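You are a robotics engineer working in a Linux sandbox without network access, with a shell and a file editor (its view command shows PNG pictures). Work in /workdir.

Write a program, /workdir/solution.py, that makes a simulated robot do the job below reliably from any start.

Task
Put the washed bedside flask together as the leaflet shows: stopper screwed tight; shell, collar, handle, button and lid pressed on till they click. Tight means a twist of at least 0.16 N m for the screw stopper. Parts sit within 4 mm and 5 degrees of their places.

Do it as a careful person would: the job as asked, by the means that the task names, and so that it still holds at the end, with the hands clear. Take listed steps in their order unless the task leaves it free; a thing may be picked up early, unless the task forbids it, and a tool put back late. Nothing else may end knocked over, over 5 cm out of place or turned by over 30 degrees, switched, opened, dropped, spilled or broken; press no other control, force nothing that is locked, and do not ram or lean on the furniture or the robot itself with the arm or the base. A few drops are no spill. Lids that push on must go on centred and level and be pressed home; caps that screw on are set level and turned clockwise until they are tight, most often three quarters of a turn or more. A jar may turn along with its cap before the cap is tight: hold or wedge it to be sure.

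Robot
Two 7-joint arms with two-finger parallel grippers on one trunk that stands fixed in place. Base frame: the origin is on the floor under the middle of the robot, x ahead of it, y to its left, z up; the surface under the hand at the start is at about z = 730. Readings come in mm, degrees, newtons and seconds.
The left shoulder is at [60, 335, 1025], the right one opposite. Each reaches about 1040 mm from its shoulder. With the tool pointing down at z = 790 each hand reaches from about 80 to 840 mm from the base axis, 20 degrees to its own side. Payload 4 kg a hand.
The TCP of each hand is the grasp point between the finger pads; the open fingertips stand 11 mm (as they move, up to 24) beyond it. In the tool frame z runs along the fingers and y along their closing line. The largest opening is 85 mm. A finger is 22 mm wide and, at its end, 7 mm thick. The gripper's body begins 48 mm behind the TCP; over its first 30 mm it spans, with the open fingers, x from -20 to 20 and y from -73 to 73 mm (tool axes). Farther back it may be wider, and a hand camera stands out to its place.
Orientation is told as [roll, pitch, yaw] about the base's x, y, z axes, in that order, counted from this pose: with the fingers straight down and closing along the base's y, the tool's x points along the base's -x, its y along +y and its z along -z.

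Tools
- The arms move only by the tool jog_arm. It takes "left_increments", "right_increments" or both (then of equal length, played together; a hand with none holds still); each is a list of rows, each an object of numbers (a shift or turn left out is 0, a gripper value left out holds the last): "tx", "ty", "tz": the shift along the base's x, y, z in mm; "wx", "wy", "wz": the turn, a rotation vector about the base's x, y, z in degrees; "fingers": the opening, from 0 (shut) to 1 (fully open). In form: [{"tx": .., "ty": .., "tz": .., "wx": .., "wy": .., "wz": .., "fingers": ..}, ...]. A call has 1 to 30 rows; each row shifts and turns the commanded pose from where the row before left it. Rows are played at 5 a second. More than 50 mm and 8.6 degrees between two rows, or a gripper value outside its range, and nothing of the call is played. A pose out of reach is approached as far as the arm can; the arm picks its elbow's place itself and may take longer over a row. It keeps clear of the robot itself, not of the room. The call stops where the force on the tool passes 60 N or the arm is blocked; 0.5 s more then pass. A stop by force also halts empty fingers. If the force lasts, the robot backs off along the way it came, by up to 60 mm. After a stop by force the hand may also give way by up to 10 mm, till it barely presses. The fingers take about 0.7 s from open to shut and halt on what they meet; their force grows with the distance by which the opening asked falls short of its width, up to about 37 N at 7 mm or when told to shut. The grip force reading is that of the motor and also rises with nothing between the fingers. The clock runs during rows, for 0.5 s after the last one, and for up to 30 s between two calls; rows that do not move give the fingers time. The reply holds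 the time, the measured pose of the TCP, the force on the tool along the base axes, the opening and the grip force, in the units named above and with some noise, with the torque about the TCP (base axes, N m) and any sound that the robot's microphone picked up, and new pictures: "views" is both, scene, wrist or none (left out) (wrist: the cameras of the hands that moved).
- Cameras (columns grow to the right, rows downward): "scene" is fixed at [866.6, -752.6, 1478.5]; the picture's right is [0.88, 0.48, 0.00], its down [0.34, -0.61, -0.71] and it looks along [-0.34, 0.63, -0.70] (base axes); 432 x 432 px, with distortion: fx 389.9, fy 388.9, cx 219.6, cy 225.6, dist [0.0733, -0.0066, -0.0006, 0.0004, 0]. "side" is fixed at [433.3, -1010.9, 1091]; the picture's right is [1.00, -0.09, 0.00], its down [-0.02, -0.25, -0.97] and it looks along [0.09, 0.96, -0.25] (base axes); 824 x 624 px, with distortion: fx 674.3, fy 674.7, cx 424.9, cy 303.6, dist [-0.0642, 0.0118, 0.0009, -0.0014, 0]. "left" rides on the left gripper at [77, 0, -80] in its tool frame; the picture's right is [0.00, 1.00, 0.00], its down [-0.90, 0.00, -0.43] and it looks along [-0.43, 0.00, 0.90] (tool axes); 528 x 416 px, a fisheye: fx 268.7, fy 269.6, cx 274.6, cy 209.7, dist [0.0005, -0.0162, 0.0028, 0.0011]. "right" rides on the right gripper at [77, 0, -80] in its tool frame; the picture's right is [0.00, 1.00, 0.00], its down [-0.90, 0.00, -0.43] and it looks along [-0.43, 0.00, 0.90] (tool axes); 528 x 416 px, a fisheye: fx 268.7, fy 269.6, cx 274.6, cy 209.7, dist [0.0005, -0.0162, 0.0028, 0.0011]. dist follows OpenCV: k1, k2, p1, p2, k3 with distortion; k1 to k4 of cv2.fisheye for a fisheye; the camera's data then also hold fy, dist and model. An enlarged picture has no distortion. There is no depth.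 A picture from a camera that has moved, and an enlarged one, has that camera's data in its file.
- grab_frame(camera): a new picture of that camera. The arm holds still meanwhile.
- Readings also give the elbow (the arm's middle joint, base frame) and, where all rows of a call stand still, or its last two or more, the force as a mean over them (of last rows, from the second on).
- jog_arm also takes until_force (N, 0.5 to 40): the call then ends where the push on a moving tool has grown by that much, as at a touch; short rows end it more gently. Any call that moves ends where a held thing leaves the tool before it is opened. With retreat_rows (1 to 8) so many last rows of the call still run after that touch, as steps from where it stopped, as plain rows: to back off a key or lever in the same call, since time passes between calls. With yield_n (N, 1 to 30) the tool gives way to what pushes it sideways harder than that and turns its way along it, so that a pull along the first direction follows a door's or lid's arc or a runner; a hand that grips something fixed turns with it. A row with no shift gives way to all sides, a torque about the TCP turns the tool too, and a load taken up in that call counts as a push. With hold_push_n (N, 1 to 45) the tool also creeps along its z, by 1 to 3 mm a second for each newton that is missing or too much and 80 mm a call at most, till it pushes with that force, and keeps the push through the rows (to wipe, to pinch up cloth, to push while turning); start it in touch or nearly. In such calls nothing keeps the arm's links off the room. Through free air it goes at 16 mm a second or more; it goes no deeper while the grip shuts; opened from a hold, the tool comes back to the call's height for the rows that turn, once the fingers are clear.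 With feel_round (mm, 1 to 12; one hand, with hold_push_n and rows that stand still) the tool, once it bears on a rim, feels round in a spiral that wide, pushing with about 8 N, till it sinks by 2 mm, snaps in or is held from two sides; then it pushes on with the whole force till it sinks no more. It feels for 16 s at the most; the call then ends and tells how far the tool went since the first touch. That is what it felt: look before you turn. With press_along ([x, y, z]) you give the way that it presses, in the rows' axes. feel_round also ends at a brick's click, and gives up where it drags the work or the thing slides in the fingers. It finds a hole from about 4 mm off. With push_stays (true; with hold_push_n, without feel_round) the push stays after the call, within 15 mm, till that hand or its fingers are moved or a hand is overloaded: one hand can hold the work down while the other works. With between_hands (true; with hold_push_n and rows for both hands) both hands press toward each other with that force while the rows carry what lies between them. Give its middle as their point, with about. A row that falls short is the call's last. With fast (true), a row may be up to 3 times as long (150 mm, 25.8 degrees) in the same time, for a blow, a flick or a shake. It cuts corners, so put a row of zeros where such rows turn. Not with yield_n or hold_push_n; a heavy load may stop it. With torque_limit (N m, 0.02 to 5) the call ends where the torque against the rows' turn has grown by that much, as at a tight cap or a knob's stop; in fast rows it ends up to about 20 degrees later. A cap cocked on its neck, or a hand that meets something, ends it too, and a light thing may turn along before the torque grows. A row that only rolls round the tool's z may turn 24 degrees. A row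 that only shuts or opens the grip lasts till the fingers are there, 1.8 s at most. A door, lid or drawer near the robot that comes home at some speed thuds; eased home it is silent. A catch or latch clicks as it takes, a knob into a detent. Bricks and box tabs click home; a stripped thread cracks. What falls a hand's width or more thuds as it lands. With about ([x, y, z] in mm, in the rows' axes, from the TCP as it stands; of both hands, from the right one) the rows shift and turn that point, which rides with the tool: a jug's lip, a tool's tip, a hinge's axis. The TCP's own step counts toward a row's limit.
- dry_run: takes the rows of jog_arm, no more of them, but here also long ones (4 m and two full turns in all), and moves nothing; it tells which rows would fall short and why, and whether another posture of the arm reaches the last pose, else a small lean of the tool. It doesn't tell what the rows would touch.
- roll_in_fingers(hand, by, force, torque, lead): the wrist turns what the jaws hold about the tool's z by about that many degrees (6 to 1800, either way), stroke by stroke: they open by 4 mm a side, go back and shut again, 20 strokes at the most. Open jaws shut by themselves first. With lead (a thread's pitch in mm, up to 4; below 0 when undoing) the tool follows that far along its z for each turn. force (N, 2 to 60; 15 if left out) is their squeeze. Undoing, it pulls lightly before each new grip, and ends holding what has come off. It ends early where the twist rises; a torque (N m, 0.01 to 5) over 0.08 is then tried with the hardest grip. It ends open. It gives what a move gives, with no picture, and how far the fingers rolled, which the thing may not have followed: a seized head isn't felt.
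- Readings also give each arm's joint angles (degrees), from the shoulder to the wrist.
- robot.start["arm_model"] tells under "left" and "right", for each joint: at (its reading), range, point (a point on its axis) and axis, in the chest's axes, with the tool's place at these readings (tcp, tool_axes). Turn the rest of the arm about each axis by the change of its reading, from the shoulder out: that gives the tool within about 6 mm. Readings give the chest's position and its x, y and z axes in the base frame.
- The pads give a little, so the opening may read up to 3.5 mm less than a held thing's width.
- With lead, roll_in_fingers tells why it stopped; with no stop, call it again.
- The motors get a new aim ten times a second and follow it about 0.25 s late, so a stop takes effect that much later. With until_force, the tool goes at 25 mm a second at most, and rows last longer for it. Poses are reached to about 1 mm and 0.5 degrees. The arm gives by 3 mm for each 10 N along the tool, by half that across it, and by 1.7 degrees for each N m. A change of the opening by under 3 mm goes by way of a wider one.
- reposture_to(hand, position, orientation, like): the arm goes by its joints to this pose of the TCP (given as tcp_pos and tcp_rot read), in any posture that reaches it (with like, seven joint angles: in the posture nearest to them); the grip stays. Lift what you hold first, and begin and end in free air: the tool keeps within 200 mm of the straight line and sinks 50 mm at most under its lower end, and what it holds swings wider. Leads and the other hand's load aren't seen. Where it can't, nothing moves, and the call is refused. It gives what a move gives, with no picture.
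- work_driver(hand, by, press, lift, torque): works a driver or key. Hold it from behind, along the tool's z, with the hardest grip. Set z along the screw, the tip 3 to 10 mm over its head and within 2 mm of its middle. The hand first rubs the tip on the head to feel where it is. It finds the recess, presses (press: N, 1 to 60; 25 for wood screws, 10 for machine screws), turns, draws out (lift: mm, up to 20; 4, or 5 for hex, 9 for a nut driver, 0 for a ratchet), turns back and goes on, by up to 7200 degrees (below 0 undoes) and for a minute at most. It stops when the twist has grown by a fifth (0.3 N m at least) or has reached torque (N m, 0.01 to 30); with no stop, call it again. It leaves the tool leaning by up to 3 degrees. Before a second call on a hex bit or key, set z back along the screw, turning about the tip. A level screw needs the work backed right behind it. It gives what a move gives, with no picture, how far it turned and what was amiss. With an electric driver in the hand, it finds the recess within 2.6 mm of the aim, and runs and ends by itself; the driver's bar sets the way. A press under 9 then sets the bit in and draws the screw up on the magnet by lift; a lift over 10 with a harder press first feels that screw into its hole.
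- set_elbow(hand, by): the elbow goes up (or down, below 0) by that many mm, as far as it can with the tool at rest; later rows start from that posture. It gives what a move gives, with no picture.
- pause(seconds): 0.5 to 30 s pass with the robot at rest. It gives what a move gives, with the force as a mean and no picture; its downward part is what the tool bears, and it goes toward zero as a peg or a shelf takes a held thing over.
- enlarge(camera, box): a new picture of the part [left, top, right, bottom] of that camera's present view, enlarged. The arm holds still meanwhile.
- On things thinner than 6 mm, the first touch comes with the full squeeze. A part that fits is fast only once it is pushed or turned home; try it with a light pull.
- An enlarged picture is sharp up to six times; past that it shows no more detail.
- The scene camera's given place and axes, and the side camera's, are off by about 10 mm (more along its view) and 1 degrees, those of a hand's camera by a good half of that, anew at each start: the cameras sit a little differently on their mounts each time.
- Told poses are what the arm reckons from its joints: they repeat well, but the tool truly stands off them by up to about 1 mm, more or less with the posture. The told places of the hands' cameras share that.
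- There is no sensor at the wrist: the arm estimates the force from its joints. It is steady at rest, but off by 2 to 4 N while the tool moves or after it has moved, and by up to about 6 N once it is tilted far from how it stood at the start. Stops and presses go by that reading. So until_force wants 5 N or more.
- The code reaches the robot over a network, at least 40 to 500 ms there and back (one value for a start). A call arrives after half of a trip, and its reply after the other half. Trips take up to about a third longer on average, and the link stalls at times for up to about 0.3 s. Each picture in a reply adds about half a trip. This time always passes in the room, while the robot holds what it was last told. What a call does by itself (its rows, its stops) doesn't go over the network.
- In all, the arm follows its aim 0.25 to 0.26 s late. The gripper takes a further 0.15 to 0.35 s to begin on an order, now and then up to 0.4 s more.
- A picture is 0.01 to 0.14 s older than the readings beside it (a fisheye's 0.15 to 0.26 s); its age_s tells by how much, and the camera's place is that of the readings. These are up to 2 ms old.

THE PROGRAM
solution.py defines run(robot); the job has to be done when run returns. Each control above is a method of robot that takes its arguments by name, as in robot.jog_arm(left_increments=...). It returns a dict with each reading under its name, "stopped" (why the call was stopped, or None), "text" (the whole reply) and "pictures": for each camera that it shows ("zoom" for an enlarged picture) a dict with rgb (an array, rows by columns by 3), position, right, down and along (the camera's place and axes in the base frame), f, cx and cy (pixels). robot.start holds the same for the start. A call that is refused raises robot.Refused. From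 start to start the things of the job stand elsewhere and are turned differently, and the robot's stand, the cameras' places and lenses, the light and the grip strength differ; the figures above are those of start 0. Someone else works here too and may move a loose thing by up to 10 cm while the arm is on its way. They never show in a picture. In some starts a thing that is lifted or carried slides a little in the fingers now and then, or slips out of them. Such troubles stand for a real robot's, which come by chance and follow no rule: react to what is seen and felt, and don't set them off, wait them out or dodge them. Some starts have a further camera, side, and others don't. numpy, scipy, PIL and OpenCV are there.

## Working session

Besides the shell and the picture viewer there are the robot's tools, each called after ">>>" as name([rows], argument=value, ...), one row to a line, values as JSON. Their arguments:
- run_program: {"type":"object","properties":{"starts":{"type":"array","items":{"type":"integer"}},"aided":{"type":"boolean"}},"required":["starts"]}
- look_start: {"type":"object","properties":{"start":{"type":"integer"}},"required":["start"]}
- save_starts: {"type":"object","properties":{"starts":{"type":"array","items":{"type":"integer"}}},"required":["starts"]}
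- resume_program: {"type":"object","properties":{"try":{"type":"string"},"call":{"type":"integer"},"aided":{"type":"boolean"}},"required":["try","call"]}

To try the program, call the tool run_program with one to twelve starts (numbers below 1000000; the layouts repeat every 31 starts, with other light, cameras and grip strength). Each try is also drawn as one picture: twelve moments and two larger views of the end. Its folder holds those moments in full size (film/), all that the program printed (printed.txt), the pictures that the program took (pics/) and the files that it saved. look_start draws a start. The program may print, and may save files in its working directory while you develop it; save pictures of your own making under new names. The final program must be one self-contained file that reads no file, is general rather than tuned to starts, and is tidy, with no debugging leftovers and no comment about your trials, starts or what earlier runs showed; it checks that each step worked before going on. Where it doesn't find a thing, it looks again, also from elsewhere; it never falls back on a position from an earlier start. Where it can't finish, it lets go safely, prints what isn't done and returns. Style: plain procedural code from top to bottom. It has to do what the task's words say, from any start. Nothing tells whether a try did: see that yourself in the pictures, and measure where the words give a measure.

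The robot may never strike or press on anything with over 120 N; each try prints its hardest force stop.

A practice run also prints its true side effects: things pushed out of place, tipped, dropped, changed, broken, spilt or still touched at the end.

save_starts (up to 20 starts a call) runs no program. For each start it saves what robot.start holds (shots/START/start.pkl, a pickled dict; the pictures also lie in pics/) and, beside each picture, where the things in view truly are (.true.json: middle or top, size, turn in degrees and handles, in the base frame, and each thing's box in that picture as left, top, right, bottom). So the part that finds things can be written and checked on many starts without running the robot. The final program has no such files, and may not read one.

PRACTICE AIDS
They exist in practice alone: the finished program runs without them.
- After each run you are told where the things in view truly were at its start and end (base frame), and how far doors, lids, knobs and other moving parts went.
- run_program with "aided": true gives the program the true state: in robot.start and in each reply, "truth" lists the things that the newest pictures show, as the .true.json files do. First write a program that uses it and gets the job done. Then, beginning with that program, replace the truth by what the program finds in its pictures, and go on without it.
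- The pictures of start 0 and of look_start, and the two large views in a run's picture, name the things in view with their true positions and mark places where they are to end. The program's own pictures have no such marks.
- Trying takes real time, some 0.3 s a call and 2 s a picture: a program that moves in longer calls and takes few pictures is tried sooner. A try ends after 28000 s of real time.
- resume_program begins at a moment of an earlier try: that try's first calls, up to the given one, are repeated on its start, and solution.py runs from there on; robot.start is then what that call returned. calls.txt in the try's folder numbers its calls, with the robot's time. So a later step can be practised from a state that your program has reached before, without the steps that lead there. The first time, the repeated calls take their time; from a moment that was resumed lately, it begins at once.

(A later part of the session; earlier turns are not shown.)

```bash
cd /workdir; cat src/c_geom.py src/d_vision.py
```

```text
# ---------------------------------------------------------------- geometry

def frame(position=(0, 0, 0), turn=(0, 0, 0)):
    """The pose with this position and rotation vector."""
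    pose = np.eye(4)
    pose[:3, :3] = cv2.Rodrigues(np.radians(np.array(turn, float)))[0]
    pose[:3, 3] = position
    return pose


def apply(pose, points):
    return np.asarray(points, float) @ pose[:3, :3].T + pose[:3, 3]


def lifted(pose, height):
    return frame((0, 0, height)) @ pose


def backed(pose, distance):
    return pose @ frame((0, 0, -distance))


def inverse(pose):
    return np.linalg.inv(pose)


def turn_of(rotation):
    return Rotation.from_matrix(rotation[:3, :3]).as_rotvec(degrees=True)


def unit(vectors):
    return vectors / (np.linalg.norm(vectors, axis=-1, keepdims=True) + 1e-12)


def lean_of(tool):
    """The angle between the fingers and straight down."""
    return np.degrees(np.arccos(np.clip(-tool[2, 2], -1, 1)))


def heading(vector):
    return np.degrees(np.arctan2(vector[1], vector[0]))


def wrap(angle):
    return (angle + 180) % 360 - 180


def line_points(a, b, spacing):
    """Points along a line, with their direction."""
    count = max(2, int(np.linalg.norm(b - a) / spacing))
    points = a + (np.arange(count)[:, None] + 0.5) / count * (b - a)
    return np.hstack([points, np.tile(unit(b - a), (count, 1))])


def box_corners(box):
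    return np.array(list(itertools.product(*zip(box[:3], box[3:]))), float)


@functools.cache
def box_lines(box, spacing):
    corners = box_corners(box)
    return np.vstack([line_points(corners[i], corners[i | bit], spacing)
                      for i in range(8) for bit in (1, 2, 4) if not i & bit])


def hidden(name, points, eye):
    """Tells which points the part hides from the eye, all in the part's frame."""
    ray = unit(eye - points)
    blocked = np.zeros(len(points), bool)
    profile = PROFILES.get(name, [])
    for (r0, z0, _), (r1, z1, _) in zip(profile, profile[1:]):
        if abs(z1 - z0) < 1e-6:
            t = (z0 - points[:, 2]) / (ray[:, 2] + 1e-9)
            r = np.hypot(*(points + t[:, None] * ray).T[:2])
            blocked |= (t > 1.2) & ((r - r0) * (r - r1) < 0)
            continue
        slope = (r1 - r0) / (z1 - z0)
        radius = r0 + slope * (points[:, 2] - z0)
        a = (ray[:, :2] ** 2).sum(1) - (slope * ray[:, 2]) ** 2 + 1e-12
        b = (ray[:, :2] * points[:, :2]).sum(1) - radius * slope * ray[:, 2]
        root = b * b - a * ((points[:, :2] ** 2).sum(1) - radius ** 2)
        for sign in (-1, 1):
            t = (-b + sign * np.sqrt(np.abs(root))) / a
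            z = points[:, 2] + t * ray[:, 2]
            blocked |= (root > 0) & (t > 1.2) & ((z - z0) * (z - z1) < 0)
    for box in BOXES.get(name, []):
        t = (np.reshape(box, (2, 1, 3)) - points) / (ray + 1e-9)
        blocked |= t.max(0).min(1) > np.maximum(t.min(0).max(1), 0) + 0.3
    return blocked


def outline(name, eye, near=True):
    """Rows of point and direction on the edges that the eye sees, in the part's frame."""
    spacing = 2.0 if near else 3.0
    rows = [box_lines(box, spacing) for box in BOXES.get(name, [])]
    for line, side in itertools.product(LINES.get(name, []), (-1, 1)):
        rows.append(line_points(*np.reshape(line, (2, 3)) * [1.0, side, 1.0], spacing))
    profile = PROFILES.get(name, [])
    for (r0, z0, _), (r, z, sharp), (r1, z1, _) in zip(profile, profile[1:], profile[2:]):
        angle = np.linspace(0, 2 * np.pi, int(2 * np.pi * r / spacing), endpoint=False)
        c, s = np.cos(angle), np.sin(angle)
        out, up = eye[0] * c + eye[1] * s - r, eye[2] - z
        grazed = (out * (z - z0) - up * (r - r0)) * (out * (z1 - z) - up * (r1 - r)) < 0
        rows.append(np.column_stack([r * c, r * s, z + 0 * c, -s, c, 0 * c])[grazed | (0 < sharp <= 1 + near)])
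    for (r0, z0, _), (r1, z1, _) in zip(profile, profile[1:]):
        if z1 - z0 > 3:
            cosine = (r0 + (r1 - r0) * (eye[2] - z0) / (z1 - z0)) / (np.hypot(*eye[:2]) + 1e-9)
            for sign in (-1, 1) if abs(cosine) < 1 else ():
                angle = np.arctan2(eye[1], eye[0]) + sign * np.arccos(cosine)
                c, s = np.cos(angle), np.sin(angle)
                rows.append(line_points(np.array([r0 * c, r0 * s, z0]), np.array([r1 * c, r1 * s, z1]), spacing))
    rows = np.vstack(rows)
    return rows[~hidden(name, rows[:, :3], eye)]


def gap_to(name, pose, points, grounded=False):
    """Distances of the points from the part; grounded, the space under it counts as its own."""
    x, y, z = np.moveaxis(apply(inverse(pose), points), -1, 0)
    return np.min([np.hypot((np.hypot(x - middle, y) - radius).clip(0),
                            z - np.clip(z, -np.inf if grounded else bottom, top))
                   for middle, radius, bottom, top in SOLIDS[name]], 0)


@functools.cache
def hull_points(name):
    """Points on the outside of the part, in its own frame."""
    return np.array([(middle + radius * np.cos(angle), radius * np.sin(angle), z)
                     for middle, radius, bottom, top in SOLIDS[name]
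                     for z in np.linspace(bottom, top, 2 + int((top - bottom) / 40))
                     for angle in np.linspace(0, 2 * np.pi, 4 + int(radius / 3), endpoint=False)])


def middle_of(name, pose):
    return apply(pose, [0, 0, HEIGHTS[name] / 2])


def top_of(name, pose):
    return apply(pose, hull_points(name))[:, 2].max()


def upright(pose):
    return pose[2, 2] > 0.999


def lying(pose):
    return abs(pose[2, 2]) < 0.9


def resting(name, tilt, roll):
    """The pose of the part that rests so on level ground, with its middle over the origin."""
    pose = frame(turn=(0, tilt, 0)) @ frame((0, 0, -HEIGHTS[name] / 2), (0, 0, roll))
    lows = [pose[2, 3] + z * pose[2, 2] - r * np.hypot(*pose[2, :2]) for r, z, _ in PROFILES.get(name, [(0, 0, 0)])]
    lows += [apply(pose, box_corners(box))[:, 2].min() for box in BOXES.get(name, [])]
    return lifted(pose, -min(lows))


def rests(name, tilt=0, roll=0):
    """The resting pose in as many yaws as it takes to find the part."""
    pose = resting(name, tilt, roll)
    count = int(HEIGHTS[name] / 4) + 14 if lying(pose) else 18 if name == "handle" else 1
    return [frame(turn=(0, 0, yaw)) @ pose for yaw in np.linspace(0, 360, count, endpoint=False)]


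# ---------------------------------------------------------------- pictures

def camera_pose(view):
    return view["told"] @ state["mount"][view["hand"]]


def project(view, points, camera=None):
    """Pixels of base-frame points."""
    local = apply(inverse(camera_pose(view) if camera is None else camera), points)
    lens = view["lens"]
    if lens.get("model") == "fisheye":
        off_axis = np.hypot(local[..., 0], local[..., 1]) + 1e-9
        angle = np.arctan2(off_axis, local[..., 2])
        scale = angle * np.polyval([*lens["dist"][::-1], 1], np.minimum(angle, 1.3) ** 2) / off_axis
    else:
        scale = 1 / np.maximum(local[..., 2], 1.0)
    return np.stack([lens["cx"] + lens["f"] * scale * local[..., 0],
                     lens["cy"] + lens.get("fy", lens["f"]) * scale * local[..., 1]], -1) - 0.5


def sample(image, pixels):
    """Values of the image at a list or a grid of pixels; zero outside."""
    if not pixels.size:
        return np.zeros(pixels.shape[:-1] + image.shape[2:])
    grid = np.ascontiguousarray(pixels if pixels.ndim == 3 else pixels[None], np.float32)
    values = cv2.remap(image, grid, None, cv2.INTER_LINEAR)
    return values if pixels.ndim == 3 else values[0]


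def finger_reach(opening):
    """How far the fingertips stand beyond the TCP."""
    return np.sqrt(57.15 ** 2 - (opening / 2 - 5.5) ** 2) - 32.6


def finger_links(opening):
    """Points on the outside of each link of the two fingers, in the tool's frame."""
    tip, half, share = finger_reach(opening), opening / 2, opening / 85
    inner, outer = (half + 7.5, tip - 44.5), (half + 25.5, tip - 51)
    knuckle = (55.5 + 7 * np.sqrt(abs(share)), -63.5 - 24 * share)
    links = [((half + 3.7, tip - 3.7), (half + 3.7, tip - 36), 11, 3.7), ((half + 7, tip - 11), inner, 11, 6),
             (inner, outer, 13.5, 6), (outer, knuckle, 13.5, 6), (inner, (13, -77), 19.5, 6),
             (knuckle, (30, -84), 13.5, 6), ((0, -79), (22, -79), 22, 20)]
    pieces = []
    for (start, end, wide, thick), side in itertools.product(links, (-1, 1)):
        corners = box_corners([-1, -1, -1, 1, 1, 1]) * [wide, thick, thick]
        centres = np.linspace([0, *start], [0, *end], 4) * [1, side, 1]
        pieces.append((centres[:, None] + corners).reshape(-1, 3))
    return pieces


def make_view(hand, picture, tool, opening):
    """A picture with its camera and a mask of the pixels that the hand leaves free."""
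    told = frame(picture["position"], turn_of(np.column_stack([picture[k] for k in ("right", "down", "along")])))
    rgb = np.asarray(picture["rgb"], np.float32)
    free = np.zeros(rgb.shape[:2], np.float32)
    view = {"hand": hand, "told": told, "tool": tool, "opening": opening, "lens": picture,
            "log": np.log(rgb + 20), "free": free, "fields": {}}
    free[4:-4, 4:-4] = 1
    if picture.get("model") == "fisheye":
        rows, columns = np.indices(free.shape)
        free[np.hypot(columns - picture["cx"], rows - picture["cy"]) > picture["f"]] = 0
    for points in finger_links(opening):
        pixels = np.clip(project(view, apply(tool, points)), -9000, 9000).astype(np.int32)
        cv2.fillConvexPoly(free, cv2.convexHull(pixels), 0)
    return view


def edge_field(image, blur, free):
    """Edge directions at twice their angle, near length 1 on an edge and near 0 on plain ground."""
    smooth = cv2.GaussianBlur(image, (0, 0), blur)
    gx, gy = cv2.Sobel(smooth, -1, 1, 0), cv2.Sobel(smooth, -1, 0, 1)
    ones = np.ones((1, 3), np.float32)
    a, b = cv2.transform(gx * gx - gy * gy, ones), cv2.transform(2 * gx * gy, ones)
    size = cv2.magnitude(a, b)
    floor = 6 * np.median(size[::4, ::4][free[::4, ::4] > 0.9]) + 1e-4
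    weight = free / (size + floor + 0.7 * cv2.GaussianBlur(size, (0, 0), 2 * blur))
    return cv2.merge([a * weight, b * weight])


def view_field(view, blur):
    blur = 2 ** (round(2 * np.log2(np.clip(blur, 0.8, 8))) / 2)
    if blur not in view["fields"]:
        view["fields"][blur] = edge_field(view["log"], blur, view["free"])
    return view["fields"][blur]


def pixels_per_mm(view, point):
    return view["lens"]["f"] / np.linalg.norm(point - view["told"][:3, 3])


def seen_edges(view, name, pose, others=(), masked=True):
    """Points of the part's edges that show in the view, with their pixels and normals in it."""
    eye, scale = camera_pose(view)[:3, 3], pixels_per_mm(view, pose[:3, 3])
    rows = outline(name, apply(inverse(pose), eye), scale > 1.5)
    points = apply(pose, rows[:, :3])
    pixels = project(view, points)
    along = project(view, apply(pose, rows[:, :3] + 0.1 * rows[:, 3:])) - pixels
    keep = np.linalg.norm(along, axis=1) > 0.025 * scale
    if masked:
        keep &= sample(view["free"], pixels) > 0.9
    for other, place in others:
        keep &= ~hidden(other, apply(inverse(place), points), apply(inverse(place), eye))
    return points[keep], pixels[keep], unit(along[keep]) @ [[0, 1], [-1, 0]]


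def doubled(normals):
    return np.column_stack([normals[:, 0] ** 2 - normals[:, 1] ** 2, 2 * normals[:, 0] * normals[:, 1]])


def find_edges(view, pixels, normals, reach):
    """Offsets along the normals to the likeliest edge within about reach pixels, and their weights."""
    blurs = [1.0] if view["lens"].get("model") == "fisheye" else [1.0, 2.0]
    steps = np.arange(-np.ceil(2 * reach) - 3, np.ceil(2 * reach) + 3.1, 0.5)
    line = pixels[:, None] + steps[:, None] * normals[:, None]
    across = normals[:, None] @ [[0, 1], [-1, 0]]
    values = sum(sample(view["log"], line + k * across) for k in range(-2 * len(blurs), 2 * len(blurs) + 1))
    slope = np.linalg.norm(ndimage.gaussian_filter1d(values, 1.6, axis=1, order=1), axis=2)
    agree = np.max([(sample(view_field(view, blur), line[:, 1:-1]) * doubled(normals)[:, None]).sum(2)
                    for blur in blurs], 0).clip(0)
    before, middle, after = slope[:, :-2], slope[:, 1:-1], slope[:, 2:]
    merit = (middle > before) * (middle >= after) * agree * middle ** 0.3 * np.exp(-0.5 * (steps[1:-1] / reach) ** 2)
    best = np.arange(len(pixels)), merit.argmax(1)
    fine = 0.25 * (after - before)[best] / np.maximum((2 * middle - before - after)[best], 1e-9)
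    return steps[1:-1][best[1]] + fine.clip(-0.5, 0.5), agree[best] * (merit[best] > 0)


def level_grid(reach, step):
    ticks = np.arange(-reach, reach + step / 2, step)
    return np.array(list(itertools.product(ticks, ticks, [0.0])))


def edge_match(view, name, pose, shifts, step, others=(), most=150):
    """For each shift of the pose: how well the part's edges match the view, and their share in sight."""
    points, _, normals = seen_edges(view, name, pose, others, masked=False)
    if len(points) < 8:
        return np.zeros((2, len(shifts)))
    chosen = np.unique(np.linspace(0, len(points) - 1, most).astype(int))
    points, middle = points[chosen], points.mean(0)
    centres = project(view, middle + shifts)
    spokes = [project(view, points + axis) - project(view, middle + axis) for axis in np.eye(4, 3)]
    slopes = np.stack([spoke - spokes[3] for spoke in spokes[:3]], 1).astype(np.float32)
    grid = shifts.astype(np.float32) @ slopes + centres.astype(np.float32) + spokes[3][:, None].astype(np.float32)
    field = sample(view_field(view, 0.6 * step * pixels_per_mm(view, middle)), grid)
    match = (field @ doubled(normals[chosen])[:, :, None].astype(np.float32)).mean(0)[:, 0]
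    return np.stack([match, sample(view["free"], grid[::4]).mean(0)])


def slide_search(views, name, pose, shifts, step, others=()):
    """The best of the shifted poses, and its score."""
    match, in_sight = sum(edge_match(view, name, pose, shifts, step, others) for view in views)
    score = match / (in_sight + 0.3)
    return frame(shifts[score.argmax()]) @ pose, score.max()


def best_of(scored_poses):
    return max(scored_poses, key=lambda each: each[1])[0]


def moved(pose, twist, centre):
    """The pose shifted by twist[:3] and turned about the centre by twist[3:]."""
    return frame(centre + twist[:3], twist[3:]) @ frame(-centre) @ pose


def turned(name, pose, turn):
    """The part's pose turned about its middle."""
    return moved(pose, np.array([0, 0, 0, *turn]), middle_of(name, pose))


def solve_robustly(jacobian, offsets, weights, spread, prior):
    step = np.zeros(jacobian.shape[1])
    for _ in range(4):
        weight = weights / (1 + ((offsets - jacobian @ step) / spread) ** 2) ** 2
        step = np.linalg.solve(jacobian.T @ (jacobian * weight[:, None]) + np.diag(prior),
                               jacobian.T @ (weight * offsets))
    return step


def refine(views, name, pose, freedoms, centre=None, others=(), reaches=(1.5, 1.0, 0.6, 0.4, 0.4)):
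    """Fits the pose to the edges along the given twists; also gives the share of edges found."""
    freedoms, share = np.array(freedoms, float), 0.0
    centre = pose[:3, 3].copy() if centre is None else centre
    for reach in reaches:
        rows = []
        for view in views:
            points, pixels, normals = seen_edges(view, name, pose, others)
            if len(points) < 8:
                continue
            scale = pixels_per_mm(view, points.mean(0))
            window = max(reach * scale, 1.0)
            offsets, weights = find_edges(view, pixels, normals, window)
            columns = [10 * ((project(view, apply(moved(np.eye(4), 0.1 * twist, centre), points)) - pixels)
                             * normals).sum(1) for twist in freedoms]
            rows.append(np.column_stack([*np.divide(columns, window), offsets / window, weights]))
        if not rows:
            return pose, 0.0
        rows = np.vstack(rows)
        step = solve_robustly(rows[:, :-2], rows[:, -2], rows[:, -1], 1.2, np.full(len(freedoms), 0.1))
        pose = moved(pose, step @ freedoms, centre)
        share = np.sum((np.abs(rows[:, -2] - rows[:, :-2] @ step) < 0.9) & (rows[:, -1] > 0.25)) / (len(rows) + 10)
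    return pose, share
```

```bash
cd /workdir; cat src/f_survey.py src/h_travel.py
```

```text
# ---------------------------------------------------------------- finding things on the table

def table_match(view, name, rest):
    """Maps of edge match and share in sight over the table, for a part that rests in this way."""
    tile = level_grid((TILE - STEP) / 2, STEP)
    size = TILE // STEP
    maps = np.zeros((2, TILES[0] * size, TILES[1] * size), np.float32)
    light = view["log"].mean(2) * view["free"]
    dimmest = np.percentile(light, 90) - 0.8
    for i, j in np.ndindex(*TILES):
        pose = frame(CORNER + [(i + 0.5) * TILE, (j + 0.5) * TILE, 0]) @ rest
        if np.mean(sample(light, project(view, pose[:3, 3] + tile[::17])) > dimmest) > 0.03:
            maps[:, i * size:(i + 1) * size, j * size:(j + 1) * size] = edge_match(
                view, name, pose, tile, STEP, most=60).reshape(2, size, size)
    return maps


def likely_places(views, name, rest, slack=0, count=4):
    """The best matching poses on the table; slack is how far the views may disagree."""
    match, in_sight = sum(ndimage.maximum_filter(table_match(view, name, rest), 2 * (slack // STEP) + 1, axes=(1, 2))
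                          for view in views)
    score = ndimage.gaussian_filter(match / (in_sight + 1.0), 0.4)
    peaks = np.argwhere((score == ndimage.maximum_filter(score, 11)) & (score > 0))
    peaks = peaks[np.argsort(-score[tuple(peaks.T)])[:count]]
    return [(score[i, j], frame(CORNER + [(i + 0.5) * STEP, (j + 0.5) * STEP, 0]) @ rest) for i, j in peaks]


def adjust_mounts(sightings, places, reach, search=0):
    """One step of fitting the cameras' mounts and the parts' places together.

    A sighting is a view and a part's name, or a view and the finger pads. With search, each part is
    first looked for that far around its place."""
    columns = {key: 6 * index for index, key in enumerate([*SIDES, *places])}
    rows = []
    for view, name in sightings:
        pose = found = places.get(name, view["tool"])
        if search and name in places:
            found, score = slide_search([view], name, pose, level_grid(search, 2), 2)
            if score < 0.12:
                continue
        points, pixels, normals = seen_edges(view, name, found)
        if len(points) < 8:
            continue
        scale = pixels_per_mm(view, points.mean(0))
        offsets, weights = find_edges(view, pixels, normals, max(min(reach, 1.5) * scale, 1.0))
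        points += pose[:3, 3] - found[:3, 3]
        expected = project(view, points)
        jacobian = np.zeros((len(points), 6 * len(columns)))
        for index, twist in enumerate(0.1 * np.eye(6)):
            camera = camera_pose(view) @ frame(twist[:3], twist[3:])
            jacobian[:, columns[view["hand"]] + index] = ((project(view, points, camera) - expected) * normals).sum(1)
            if name in places and index in table_freedoms(name, pose):
                shifted = project(view, apply(moved(np.eye(4), twist, pose[:3, 3]), points))
                jacobian[:, columns[name] + index] = ((shifted - expected) * normals).sum(1)
        offsets += ((pixels - expected) * normals).sum(1)
        window = max(reach * scale, 0.7)
        rows.append(np.column_stack([10 * jacobian / window, offsets / window, weights]))
    rows = np.vstack(rows)
    step = solve_robustly(rows[:, :-2], rows[:, -2], rows[:, -1], 1.2, np.full(6 * len(columns), 0.02 / reach ** 2))
    for key, first in columns.items():
        twist = step[first:first + 6]
        if key in SIDES:
            state["mount"][key] = state["mount"][key] @ frame(twist[:3], twist[3:])
        else:
            places[key] = moved(places[key], twist, places[key][:3, 3])


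def table_freedoms(name, pose):
    return [0, 1, 5] if name in BOXES or lying(pose) else [0, 1]


def unmasked(view):
    return {**view, "free": np.ones_like(view["free"]), "fields": {}}


def centre_on_fingers(views):
    """Shifts the camera's mount so that it sees its own open fingers where they are."""
    hand, ticks = views[0]["hand"], np.arange(-21, 21.1, 1.4)
    shifts = np.array(list(itertools.product(ticks, repeat=3)))
    match = sum(edge_match(unmasked(view), "fingers", view["tool"], shifts @ camera_pose(view)[:3, :3].T, 1.4)[0]
                for view in views)
    state["mount"][hand] = state["mount"][hand] @ frame(-shifts[match.argmax()])


def table_colour(views):
    colours = np.vstack([view["log"][::4, ::4][view["free"][::4, ::4] > 0] for view in views])
    light = colours.mean(1)
    return np.median(colours[light > np.percentile(light, 75)], 0)


def colour_match(views, name, pose):
    """How well the colour along the outline suits the part, from 0.3 to 1."""
    edges = [(view, seen_edges(view, name, pose)[1]) for view in views]
    colours = [sample(view["log"], pixels) - state["white"][view["hand"]] for view, pixels in edges]
    red, green, blue = np.vstack([np.zeros(3), *colours]).mean(0)
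    shades = np.outer(np.linspace(0.5, 1.8, 27), TINTS.get(name, (0.01, -0.01)))
    miss = np.linalg.norm(shades - [red - green, blue - green], axis=1).min()
    return 0.3 + 0.7 * np.exp(-(max(0, miss - 0.04) / 0.06) ** 2)


def unoccupied(name, pose, places):
    return all(gap_to(other, place, middle_of(name, pose)) > 5 for other, place in places.items() if other != name)


def table_fits(views, name, poses, slack=0, count=10, near=None):
    """Fitted poses of the part on free places of the table with their scores, the best first."""
    peaks = [(score, pose) for rest in poses if views for score, pose in likely_places(views, name, rest, slack, 20)
             if near is None or np.linalg.norm(middle_of(name, pose) - near) < 260]
    fits = []
    for _, pose in sorted(peaks, key=lambda peak: -peak[0]):
        repeats = sum(np.linalg.norm((middle_of(name, pose) - middle_of(name, other))[:2]) < 25 for other, _ in fits)
        if len(fits) == count or repeats > 1 or not unoccupied(name, pose, state["places"]):
            continue
        if name == "collar":
            rolls = [pose @ frame(turn=(0, 0, yaw)) for yaw in range(0, 360, 8)]
            pose = best_of(slide_search(views, name, roll, level_grid(2, 2), 3) for roll in rolls)
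        pose, share = refine(views, name, pose, np.eye(6)[table_freedoms(name, pose)], reaches=(3, 2, 1.5, 1))
        in_sight = sum(edge_match(view, name, pose, np.zeros((1, 3)), STEP)[1, 0] for view in views)
        in_reach = min(np.linalg.norm((pose[:3, 3] - shoulder)[:2]) for shoulder in SHOULDERS.values()) < 940
        trust = in_sight / (in_sight + len(views) / 8) * (1 if in_reach else 0.5)
        fits.append((pose, share * trust * colour_match(views, name, pose)))
    return sorted(fits, key=lambda fit: -fit[1])


def find_parts(views):
    """Calibrates the hand cameras on the plainest parts, then finds the others."""
    fingers = [(unmasked(view), "fingers") for view in views if view["opening"] > 84]
    places = {name: table_fits(views, name, rests(name), STEP, 1)[0][0]
              for name in ("foot", "shell", "collar", "strainer")}
    for reach, search in ((5, 8), (2, 4), (1.2, 0)):
        adjust_mounts([*itertools.product(views, places), *fingers], places, reach, search)
    fits = [(score, name, pose) for name in PARTS
            for pose, score in table_fits(views, name, rests(name), count=3 if name in places else 10)]
    places = {}
    for score, name, pose in sorted(fits, key=lambda fit: -fit[0]):
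        if score > 0.17 and name not in places and unoccupied(name, pose, places):
            places[name] = pose
    for reach in (1.5, 1.0, 0.7, 0.5):
        adjust_mounts([*itertools.product(views, places), *fingers], places, reach)
    return places


def agreed_edges(views):
    """Points in the room at which several views see the same edge, with the weight of each."""
    shape = np.multiply(TILES, TILE // STEP)
    ground = np.dstack([*np.indices(shape) * STEP, np.zeros(shape)])
    images = [cv2.GaussianBlur(view["log"], (0, 0), 0.8) for view in views]
    found = []
    for height in range(0, 310, 6):
        points = ground + CORNER + [0, 0, height]
        total, power, count = 0, 0, 0
        for view, image in zip(views, images):
            pixels = project(view, points)
            free, level = cv2.erode(sample(view["free"], pixels), np.ones((5, 5))), sample(image, pixels)
            slope = np.dstack([cv2.Sobel(level, -1, 1, 0), cv2.Sobel(level, -1, 0, 1)])
            size = np.einsum("ijk,ijk->ij", slope, slope)
            total = total + slope * (free / np.sqrt(size + 0.3))[..., None]
            power, count = power + free * size / (size + 0.3), count + free
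        pairs = cv2.blur(np.einsum("ijk,ijk->ij", total, total) - power, (3, 3))
        agreed = (pairs > 0.55 * count * (count - 1) + 1.2) & (cv2.erode(count, np.ones((3, 3))) > 2.5)
        found.append(np.column_stack([points[agreed], pairs[agreed] / count[agreed] ** 1.6]))
    return np.vstack(found)


def find_obstacles(views, places):
    """A map of how high other things than the parts stand on the table."""
    edges = agreed_edges(views)
    points, weights = edges[:, :3], edges[:, 3]
    votes = np.zeros(len(points))
    for view in views:
        pixels = project(view, points)
        seen = ndimage.map_coordinates(view["free"], pixels.T[::-1], order=0) > 0
        cells = tuple(pixels[seen].round().astype(int).T[::-1])
        best = np.zeros(view["free"].shape)
        np.maximum.at(best, cells, weights[seen])
        votes[seen] += np.where(weights[seen] > 0.92 * ndimage.maximum_filter(best, 3)[cells], 1, -1.5)
    keep = (votes > 0) & (points[:, 2] > TABLE + 10) & (points[:, 0] > 240)
    for name, pose in places.items():
        keep &= gap_to(name, pose, points) > np.where(points[:, 2] > TABLE + 25, 16, 35)
    heights = np.zeros(np.multiply(TILES, TILE // STEP))
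    np.maximum.at(heights, tuple(((points[keep] - CORNER)[:, :2] // STEP).astype(int).T), points[keep, 2] - TABLE)
    clusters = ndimage.label(ndimage.binary_dilation(heights, iterations=2))[0]
    return heights * (np.bincount(clusters.ravel(), heights.ravel() > 0) >= 14)[clusters]


def map_room():
    """Maps the distance from all but the parts. What lies far from them counts as blocked."""
    cells = np.dstack(np.indices(state["heights"].shape)) * STEP + CORNER[:2]
    for name, pose in state["places"].items():
        middle = middle_of(name, pose)
        state["heights"][gap_to(name, pose, np.insert(cells, 2, middle[2], axis=2)) < 12] = 0
        state["known"].append(middle[:2])
    inside = cv2.fillConvexPoly(np.zeros(cells.shape[:2], np.uint8),
                                cv2.convexHull(np.int32((state["known"] - CORNER[:2])[:, ::-1] / STEP)), 1)
    unknown = STEP * ndimage.distance_transform_edt(1 - inside) > 160
    tops = np.where(unknown, 1000, ndimage.grey_closing(state["heights"], 5))
    levels = np.arange(0, 400, STEP, dtype=np.float32)
    beside = [STEP * cv2.distanceTransform(np.uint8(tops <= level), cv2.DIST_L2, cv2.DIST_MASK_PRECISE)
              for level in levels]
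    state["room"] = np.empty((*tops.shape, len(levels)), np.float16)
    for index, height in enumerate(levels):
        squares = (gap ** 2 + (height - level) ** 2 for gap, level in zip(beside, levels[:index + 1]))
        state["room"][..., index] = np.sqrt(functools.reduce(np.minimum, squares, 1e6)) - STEP


# ---------------------------------------------------------------- travelling

def out_of_reach(hand, pose, reason):
    """Notes a pose that later plans should shun, and gives the error to raise."""
    state["shunned"][hand].append(arm_posture(hand, pose)[2])
    return RuntimeError(reason)


def go_to(hand, pose, pace=20.0):
    """Moves the tool straight to the pose, and checks that it got there."""
    for _ in range(2):
        stopped = move(hand, pose, pace, rest=2)
        if stopped:
            raise RuntimeError(stopped)
        if np.linalg.norm((tool_pose(hand) - pose)[:3, 3]) < 1.8:
            return
    raise out_of_reach(hand, pose, "the arm does not reach its aim")


def raise_elbow(hand):
    sag = arm_posture(hand, tool_pose(hand))[1][2] - reading(hand, "elbow")[2]
    if sag > 8:
        call("set_elbow", hand=hand, by=float(sag))


def travel(hand, pose, opening=None):
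    """Takes the tool to the pose along a clear way."""
    poses = route(hand, tool_pose(hand), pose, opening or float(reading(hand, "opening")))
    if poses is None:
        raise out_of_reach(hand, pose, "there is no clear way")
    stopped = play(hand, poses, opening, rest=2)
    if stopped:
        raise RuntimeError(stopped)
    raise_elbow(hand)
    if np.linalg.norm((tool_pose(hand) - pose)[:3, 3]) > 8:
        go_to(hand, pose)


def park(hand):
    if np.linalg.norm(tool_pose(hand)[:3, 3] - PARKING[hand]) > 20:
        spin = np.clip(lean_and_spin(hand, tool_pose(hand))[1], -130, 130)
        travel(hand, hand_pose(PARKING[hand], bearing(hand, PARKING[hand]) + 180 + spin))


def work_with(hand):
    park("left" if hand == "right" else "right")
    state["working"] = hand


def advance(hand, pose, pace, force):
    """Moves the tool gently to the pose; tells whether it got there without touching anything."""
    state["sounds"] = []
    for _ in range(6):
        before = tool_pose(hand)
        stopped = move(hand, pose, pace, until_force=force)
        if not stopped:
            return True
        if "left the tool" in stopped:
            raise RuntimeError(stopped)
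        progress = (tool_pose(hand) - before)[:3, 3] @ unit((pose - before)[:3, 3])
        if state["sounds"] or progress < 0.5 + pace / 2:
            break
    return False


def set_fingers(hand, opening):
    play(hand, [], min(opening, 85), rest=3)


# ---------------------------------------------------------------- looking

def view_from(hand, picture):
    return make_view(hand, picture, tool_pose(hand), float(reading(hand, "opening")))


def wide_view(hand):
    return view_from(hand, call("grab_frame", camera=hand)["pictures"][hand])


def close_view(hand, name, pose, margin):
    """An enlarged picture of the part and of a margin around it."""
    first = state["first view"][hand]
    view = {**first, "told": tool_pose(hand) @ inverse(first["tool"]) @ first["told"]}
    pixels, size = project(view, apply(pose, hull_points(name))), np.array(view["free"].shape[::-1])
    half = np.ptp(pixels, axis=0).max() / 2 + margin * pixels_per_mm(view, apply(pose, [0, 0, HEIGHTS[name]]))
    half = np.clip(half, 45, size.min() / 2)
    middle = np.clip((pixels.min(0) + pixels.max(0)) / 2, half, size - half)
    box = [int(edge) for edge in (*(middle - half), *(middle + half))]
    return view_from(hand, call("enlarge", camera=hand, box=box)["pictures"]["zoom"])


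def screens(hand, name, pose):
    """The parts that may hide some of this one from the hand's camera."""
    places = dict(state["places"])
    if hand in state["held"]:
        places[state["held"][hand][0]] = tool_pose(hand) @ state["held"][hand][1]
    return [(other, place) for other, place in places.items()
            if other != name and np.linalg.norm((place - pose)[:2, 3]) < 160]


def evidence(view, name, pose, others):
    """How strongly the picture speaks for the pose: edges that show count for it, and missing ones against."""
    _, pixels, normals = seen_edges(view, name, pose, others)
    field = view_field(view, 0.7 * pixels_per_mm(view, pose[:3, 3]))
    return np.sum((sample(field, pixels) * doubled(normals)).sum(1) - 0.2)


def best_yaw(views, pose, swing, others):
    """The collar's pose turned by up to swing so that it matches best, with the handle once that is on."""
    def match(collar):
        pieces = [("collar", collar)] + [("handle", seat_pose("handle", collar))] * ("handle" in state["built"])
        return sum(evidence(view, *piece, others) for view in views for piece in pieces)
    return max((pose @ frame(turn=(0, 0, yaw)) for yaw in range(-swing, swing + 1, 2)), key=match)


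def close_fit(views, name, poses, reach, swing, others):
    """The best fit within reach of one of the poses, and its share of edges found."""
    pose = best_of(slide_search(views, name, pose, level_grid(reach, 2), 2, others) for pose in poses)
    pose = slide_search(views, name, pose, level_grid(2, 0.5), 0.7, others)[0]
    if name == "collar":
        pose = best_yaw(views, pose, swing, [other for other in others if other[0] != "handle"])
    return refine(views, name, pose, np.eye(6)[table_freedoms(name, pose)], others=others)


def correct_depth(view, name, pose, others):
    """Shifts the camera's mount along its view, so that a part on the table shows nearer to its true size."""
    camera = camera_pose(view)
    ray = unit(apply(pose, [0, 0, HEIGHTS[name]]) - camera[:3, 3])
    shifts = np.vstack([level_grid(2, 0.5) + depth * ray for depth in range(-5, 6)])
    free, share = refine([view], name, slide_search([view], name, pose, shifts, 0.7, others)[0],
                         np.eye(6)[[2, *table_freedoms(name, pose)]], others=others)
    nearer = np.clip((pose - free)[2, 3] / camera[2, 2], -4, 4) * (share > 0.55)
    state["mount"][view["hand"]] = state["mount"][view["hand"]] @ frame((0, 0, 0.6 * nearer))


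def sight(hand, name, guess, reach, swing=0):
    """Measures the part within reach and swing of the guess in a close picture; None if it isn't there."""
    limit = min(swing, 15 if lying(guess) else 45 if name == "handle" else 0)
    poses = [turned(name, guess, (0, 0, yaw)) for yaw in range(-limit, limit + 1, 3)]
    views, others = [close_view(hand, name, guess, reach + 4)], screens(hand, name, guess)
    pose, share = close_fit(views, name, poses, reach, swing, others)
    if upright(pose) and not on_flask(pose) and name != "handle":
        correct_depth(views[0], name, pose, others)
        pose, share = close_fit(views, name, [pose], 2, 4, others)
    far_off = abs(pose - guess)[:2, 3].max() > reach - 1
    doubt = 0 if on_flask(pose) else 1 - colour_match(views, name, pose) + 0.5 * far_off
    return pose if share > 0.33 + 0.3 * doubt else None


def look_over_table():
    """Pictures of the whole table, from both hands."""
    views = []
    for hand, side in SIDES.items():
        work_with(hand)
        for x, y, z, spin, tilt in OUTLOOKS[::1 if reading(hand, "joint angles")[6] > 0 else -1]:
            position = np.array([x, side * y, z])
            with contextlib.suppress(RuntimeError):
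                travel(hand, hand_pose(position, bearing(hand, position) + 180 + side * spin, tilt), 85)
                views.append(wide_view(hand))
    return views


def look_around(point, distance, look):
    """Pictures of a place from three sides, taken by the nearer hand."""
    hand, views = min(SIDES, key=lambda each: abs(np.linalg.norm((point - SHOULDERS[each])[:2]) - 500)), []
    work_with(hand)
    for spin in (-80, 0, 80)[::1 if lean_and_spin(hand, tool_pose(hand))[1] < 0 else -1]:
        for farther, lean in itertools.product((0, 70, 140), (5, 20, 35, 50, -15)):
            pose = backed(hand_pose(point, bearing(hand, point) + 180, lean), distance + farther)
            pose = pose @ frame(turn=(0, 0, -spin))
            if strain(hand, pose, 3) < np.inf and room_for(hand, pose, 85) > 25:
                travel(hand, pose, 85)
                views.append(look(hand))
                break
    return views


def survey():
    """Calibrates the hand cameras and maps the parts and all else on the table."""
    views = [view_from(hand, state["robot"].start["pictures"][hand]) for hand in SIDES]
    state["first view"] = dict(zip(SIDES, views))
    for hand, side in SIDES.items():
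        play(hand, [tool_pose(hand) @ frame(turn=(0, 0, -20 * side * np.sign(reading(hand, "joint angles")[6])))])
    views += look_over_table()
    for hand in SIDES:
        own = [view for view in views if view["hand"] == hand and view["opening"] > 84]
        state["white"][hand] = table_colour(own)
        centre_on_fingers(own)
    views = [make_view(view["hand"], view["lens"], view["tool"], view["opening"]) for view in views]
    state["places"] = find_parts(views)
    state["table"] = cv2.convexHull(np.float32([pose[:2, 3] for pose in state["places"].values()]))
    state["heights"] = find_obstacles(views, state["places"])
    state["known"] = [place[hand][:2] for place in (SHOULDERS, PARKING) for hand in SIDES]
    state["known"] += [view["tool"][:2, 3] - [60, 0] for view in views]
    map_room()


def resting_fits(views, name, point, others):
    """Fits of the part near the point in each way that it may rest; a lying one is also tried end for end."""
    for angles in RESTS[name]:
        guesses = [frame((*point[:2], TABLE)) @ rest for rest in rests(name, *angles)]
        pose, share = close_fit(views, name, guesses, 20, 180, others)
        if not lying(pose):
            yield pose, share
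            continue
        swapped = [turned(name, pose, (0, 0, yaw)) for yaw in (176, 180, 184)]
        for each in pose, close_fit(views, name, swapped, 8, 180, others)[0]:
            freedoms = [*np.eye(6)[[0, 1, 2, 5]], [0, 0, 0, -each[1, 2], each[0, 2], 0]]
            yield refine(views, name, each, freedoms, middle_of(name, each), others, LONG_REACHES)


def leaning_fit(views, name, pose, others):
    """The best fit near the pose for a part that is propped up on something."""
    shifts = np.vstack([level_grid(9, 3) + [0, 0, rise] for rise in range(0, 25, 3)])
    pose = best_of(slide_search(views, name, turned(name, pose, turn), shifts, 2.5, others)
                   for turn in level_grid(24, 8))
    return refine(views, name, pose, np.eye(6), middle_of(name, pose), others, LONG_REACHES)


def lettering(view, pose):
    """How much of the dark lettering near the lower end of the shell shows where this pose would have it."""
    angles = np.radians(np.arange(360))
    outward = np.column_stack([np.cos(angles), np.sin(angles), 0 * angles]) @ pose[:3, :3].T
    rings = np.array([RADII["shell"] * outward + apply(pose, [0, 0, z]) for z in (17, 40, 31, 32.5, 34)])
    pixels = project(view, rings[:, (unit(camera_pose(view)[:3, 3] - rings[3]) * outward).sum(1) > 0.15])
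    light = sample(view["log"], pixels).mean(2) * sample(view["free"], pixels).min(0)
    return np.sum(light[:2].min(0) - light[2:].min(0) > 0.1)


def inspect(name, guess):
    """Tells from close by how the part rests near the guess, and how well that fits."""
    point = middle_of(name, guess)
    distance = max(150, HEIGHTS[name] + 40)
    views = look_around(point, distance, functools.partial(close_view, name=name, pose=guess, margin=30))
    others = screens(state["working"], name, guess)
    if not views:
        return guess, 0.0
    if on_flask(guess):
        return close_fit(views, name, [guess], 2, 180, others)

    def merit(fit):
        signs = sum(evidence(view, name, fit[0], others) for view in views)
        if name == "shell":
            signs += 6 * sum(lettering(view, fit[0]) for view in views)
        return np.sqrt(fit[1]) * max(signs, 1) * (1.2 if upright(fit[0]) else 1)

    fits = sorted(resting_fits(views, name, point, others), key=merit, reverse=True)
    pose, share = fits[0]
    if 0.2 < share < 0.55:
        leaning = [leaning_fit(views, name, each, others) for each, _ in fits[:3]]
        better = [fit for fit in leaning if fit[1] > share + 0.12 and not upright(fit[0])]
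        pose, share = max([fits[0], *better], key=merit)
    return pose, share * colour_match(views, name, pose)


def possible_places(name, last):
    """Poses near which a lost part may be: under its last place, around there, and anywhere on the table."""
    poses = [rest for angles in RESTS[name] for rest in rests(name, *angles)]
    below = None if last is None else np.array([*middle_of(name, last)[:2], TABLE])
    if last is not None:
        over_flask = state["built"] and np.linalg.norm(below - state["places"]["foot"][:3, 3]) < 45
        yield seat_pose(name, state["places"][SEATS[name][1]]) if over_flask else frame(below)
        views = look_around(below, 260 + 0.7 * HEIGHTS[name], wide_view)
        yield from [pose for pose, score in table_fits(views, name, poses, count=24, near=below)[:3] if score > 0.15]
    yield from [pose for pose, score in table_fits(look_over_table(), name, poses, count=24)[:4] if score > 0.12]


def search(name):
    """Looks for a part that is not where it was."""
    last, tried, fits = state["places"].pop(name, None), [], [(None, 0)]
    for guess in possible_places(name, last):
        if all(np.linalg.norm(middle_of(name, guess) - middle) > 6 for middle in tried):
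            tried.append(middle_of(name, guess))
            fits.append(inspect(name, guess))
        if fits[-1][1] > 0.5:
            break
    pose, share = max(fits, key=lambda fit: fit[1])
    if share < 0.33:
        state["misses"] += 1
        raise RuntimeError(f"the {name} is nowhere to be seen")
    state["places"][name] = pose
    map_room()
```

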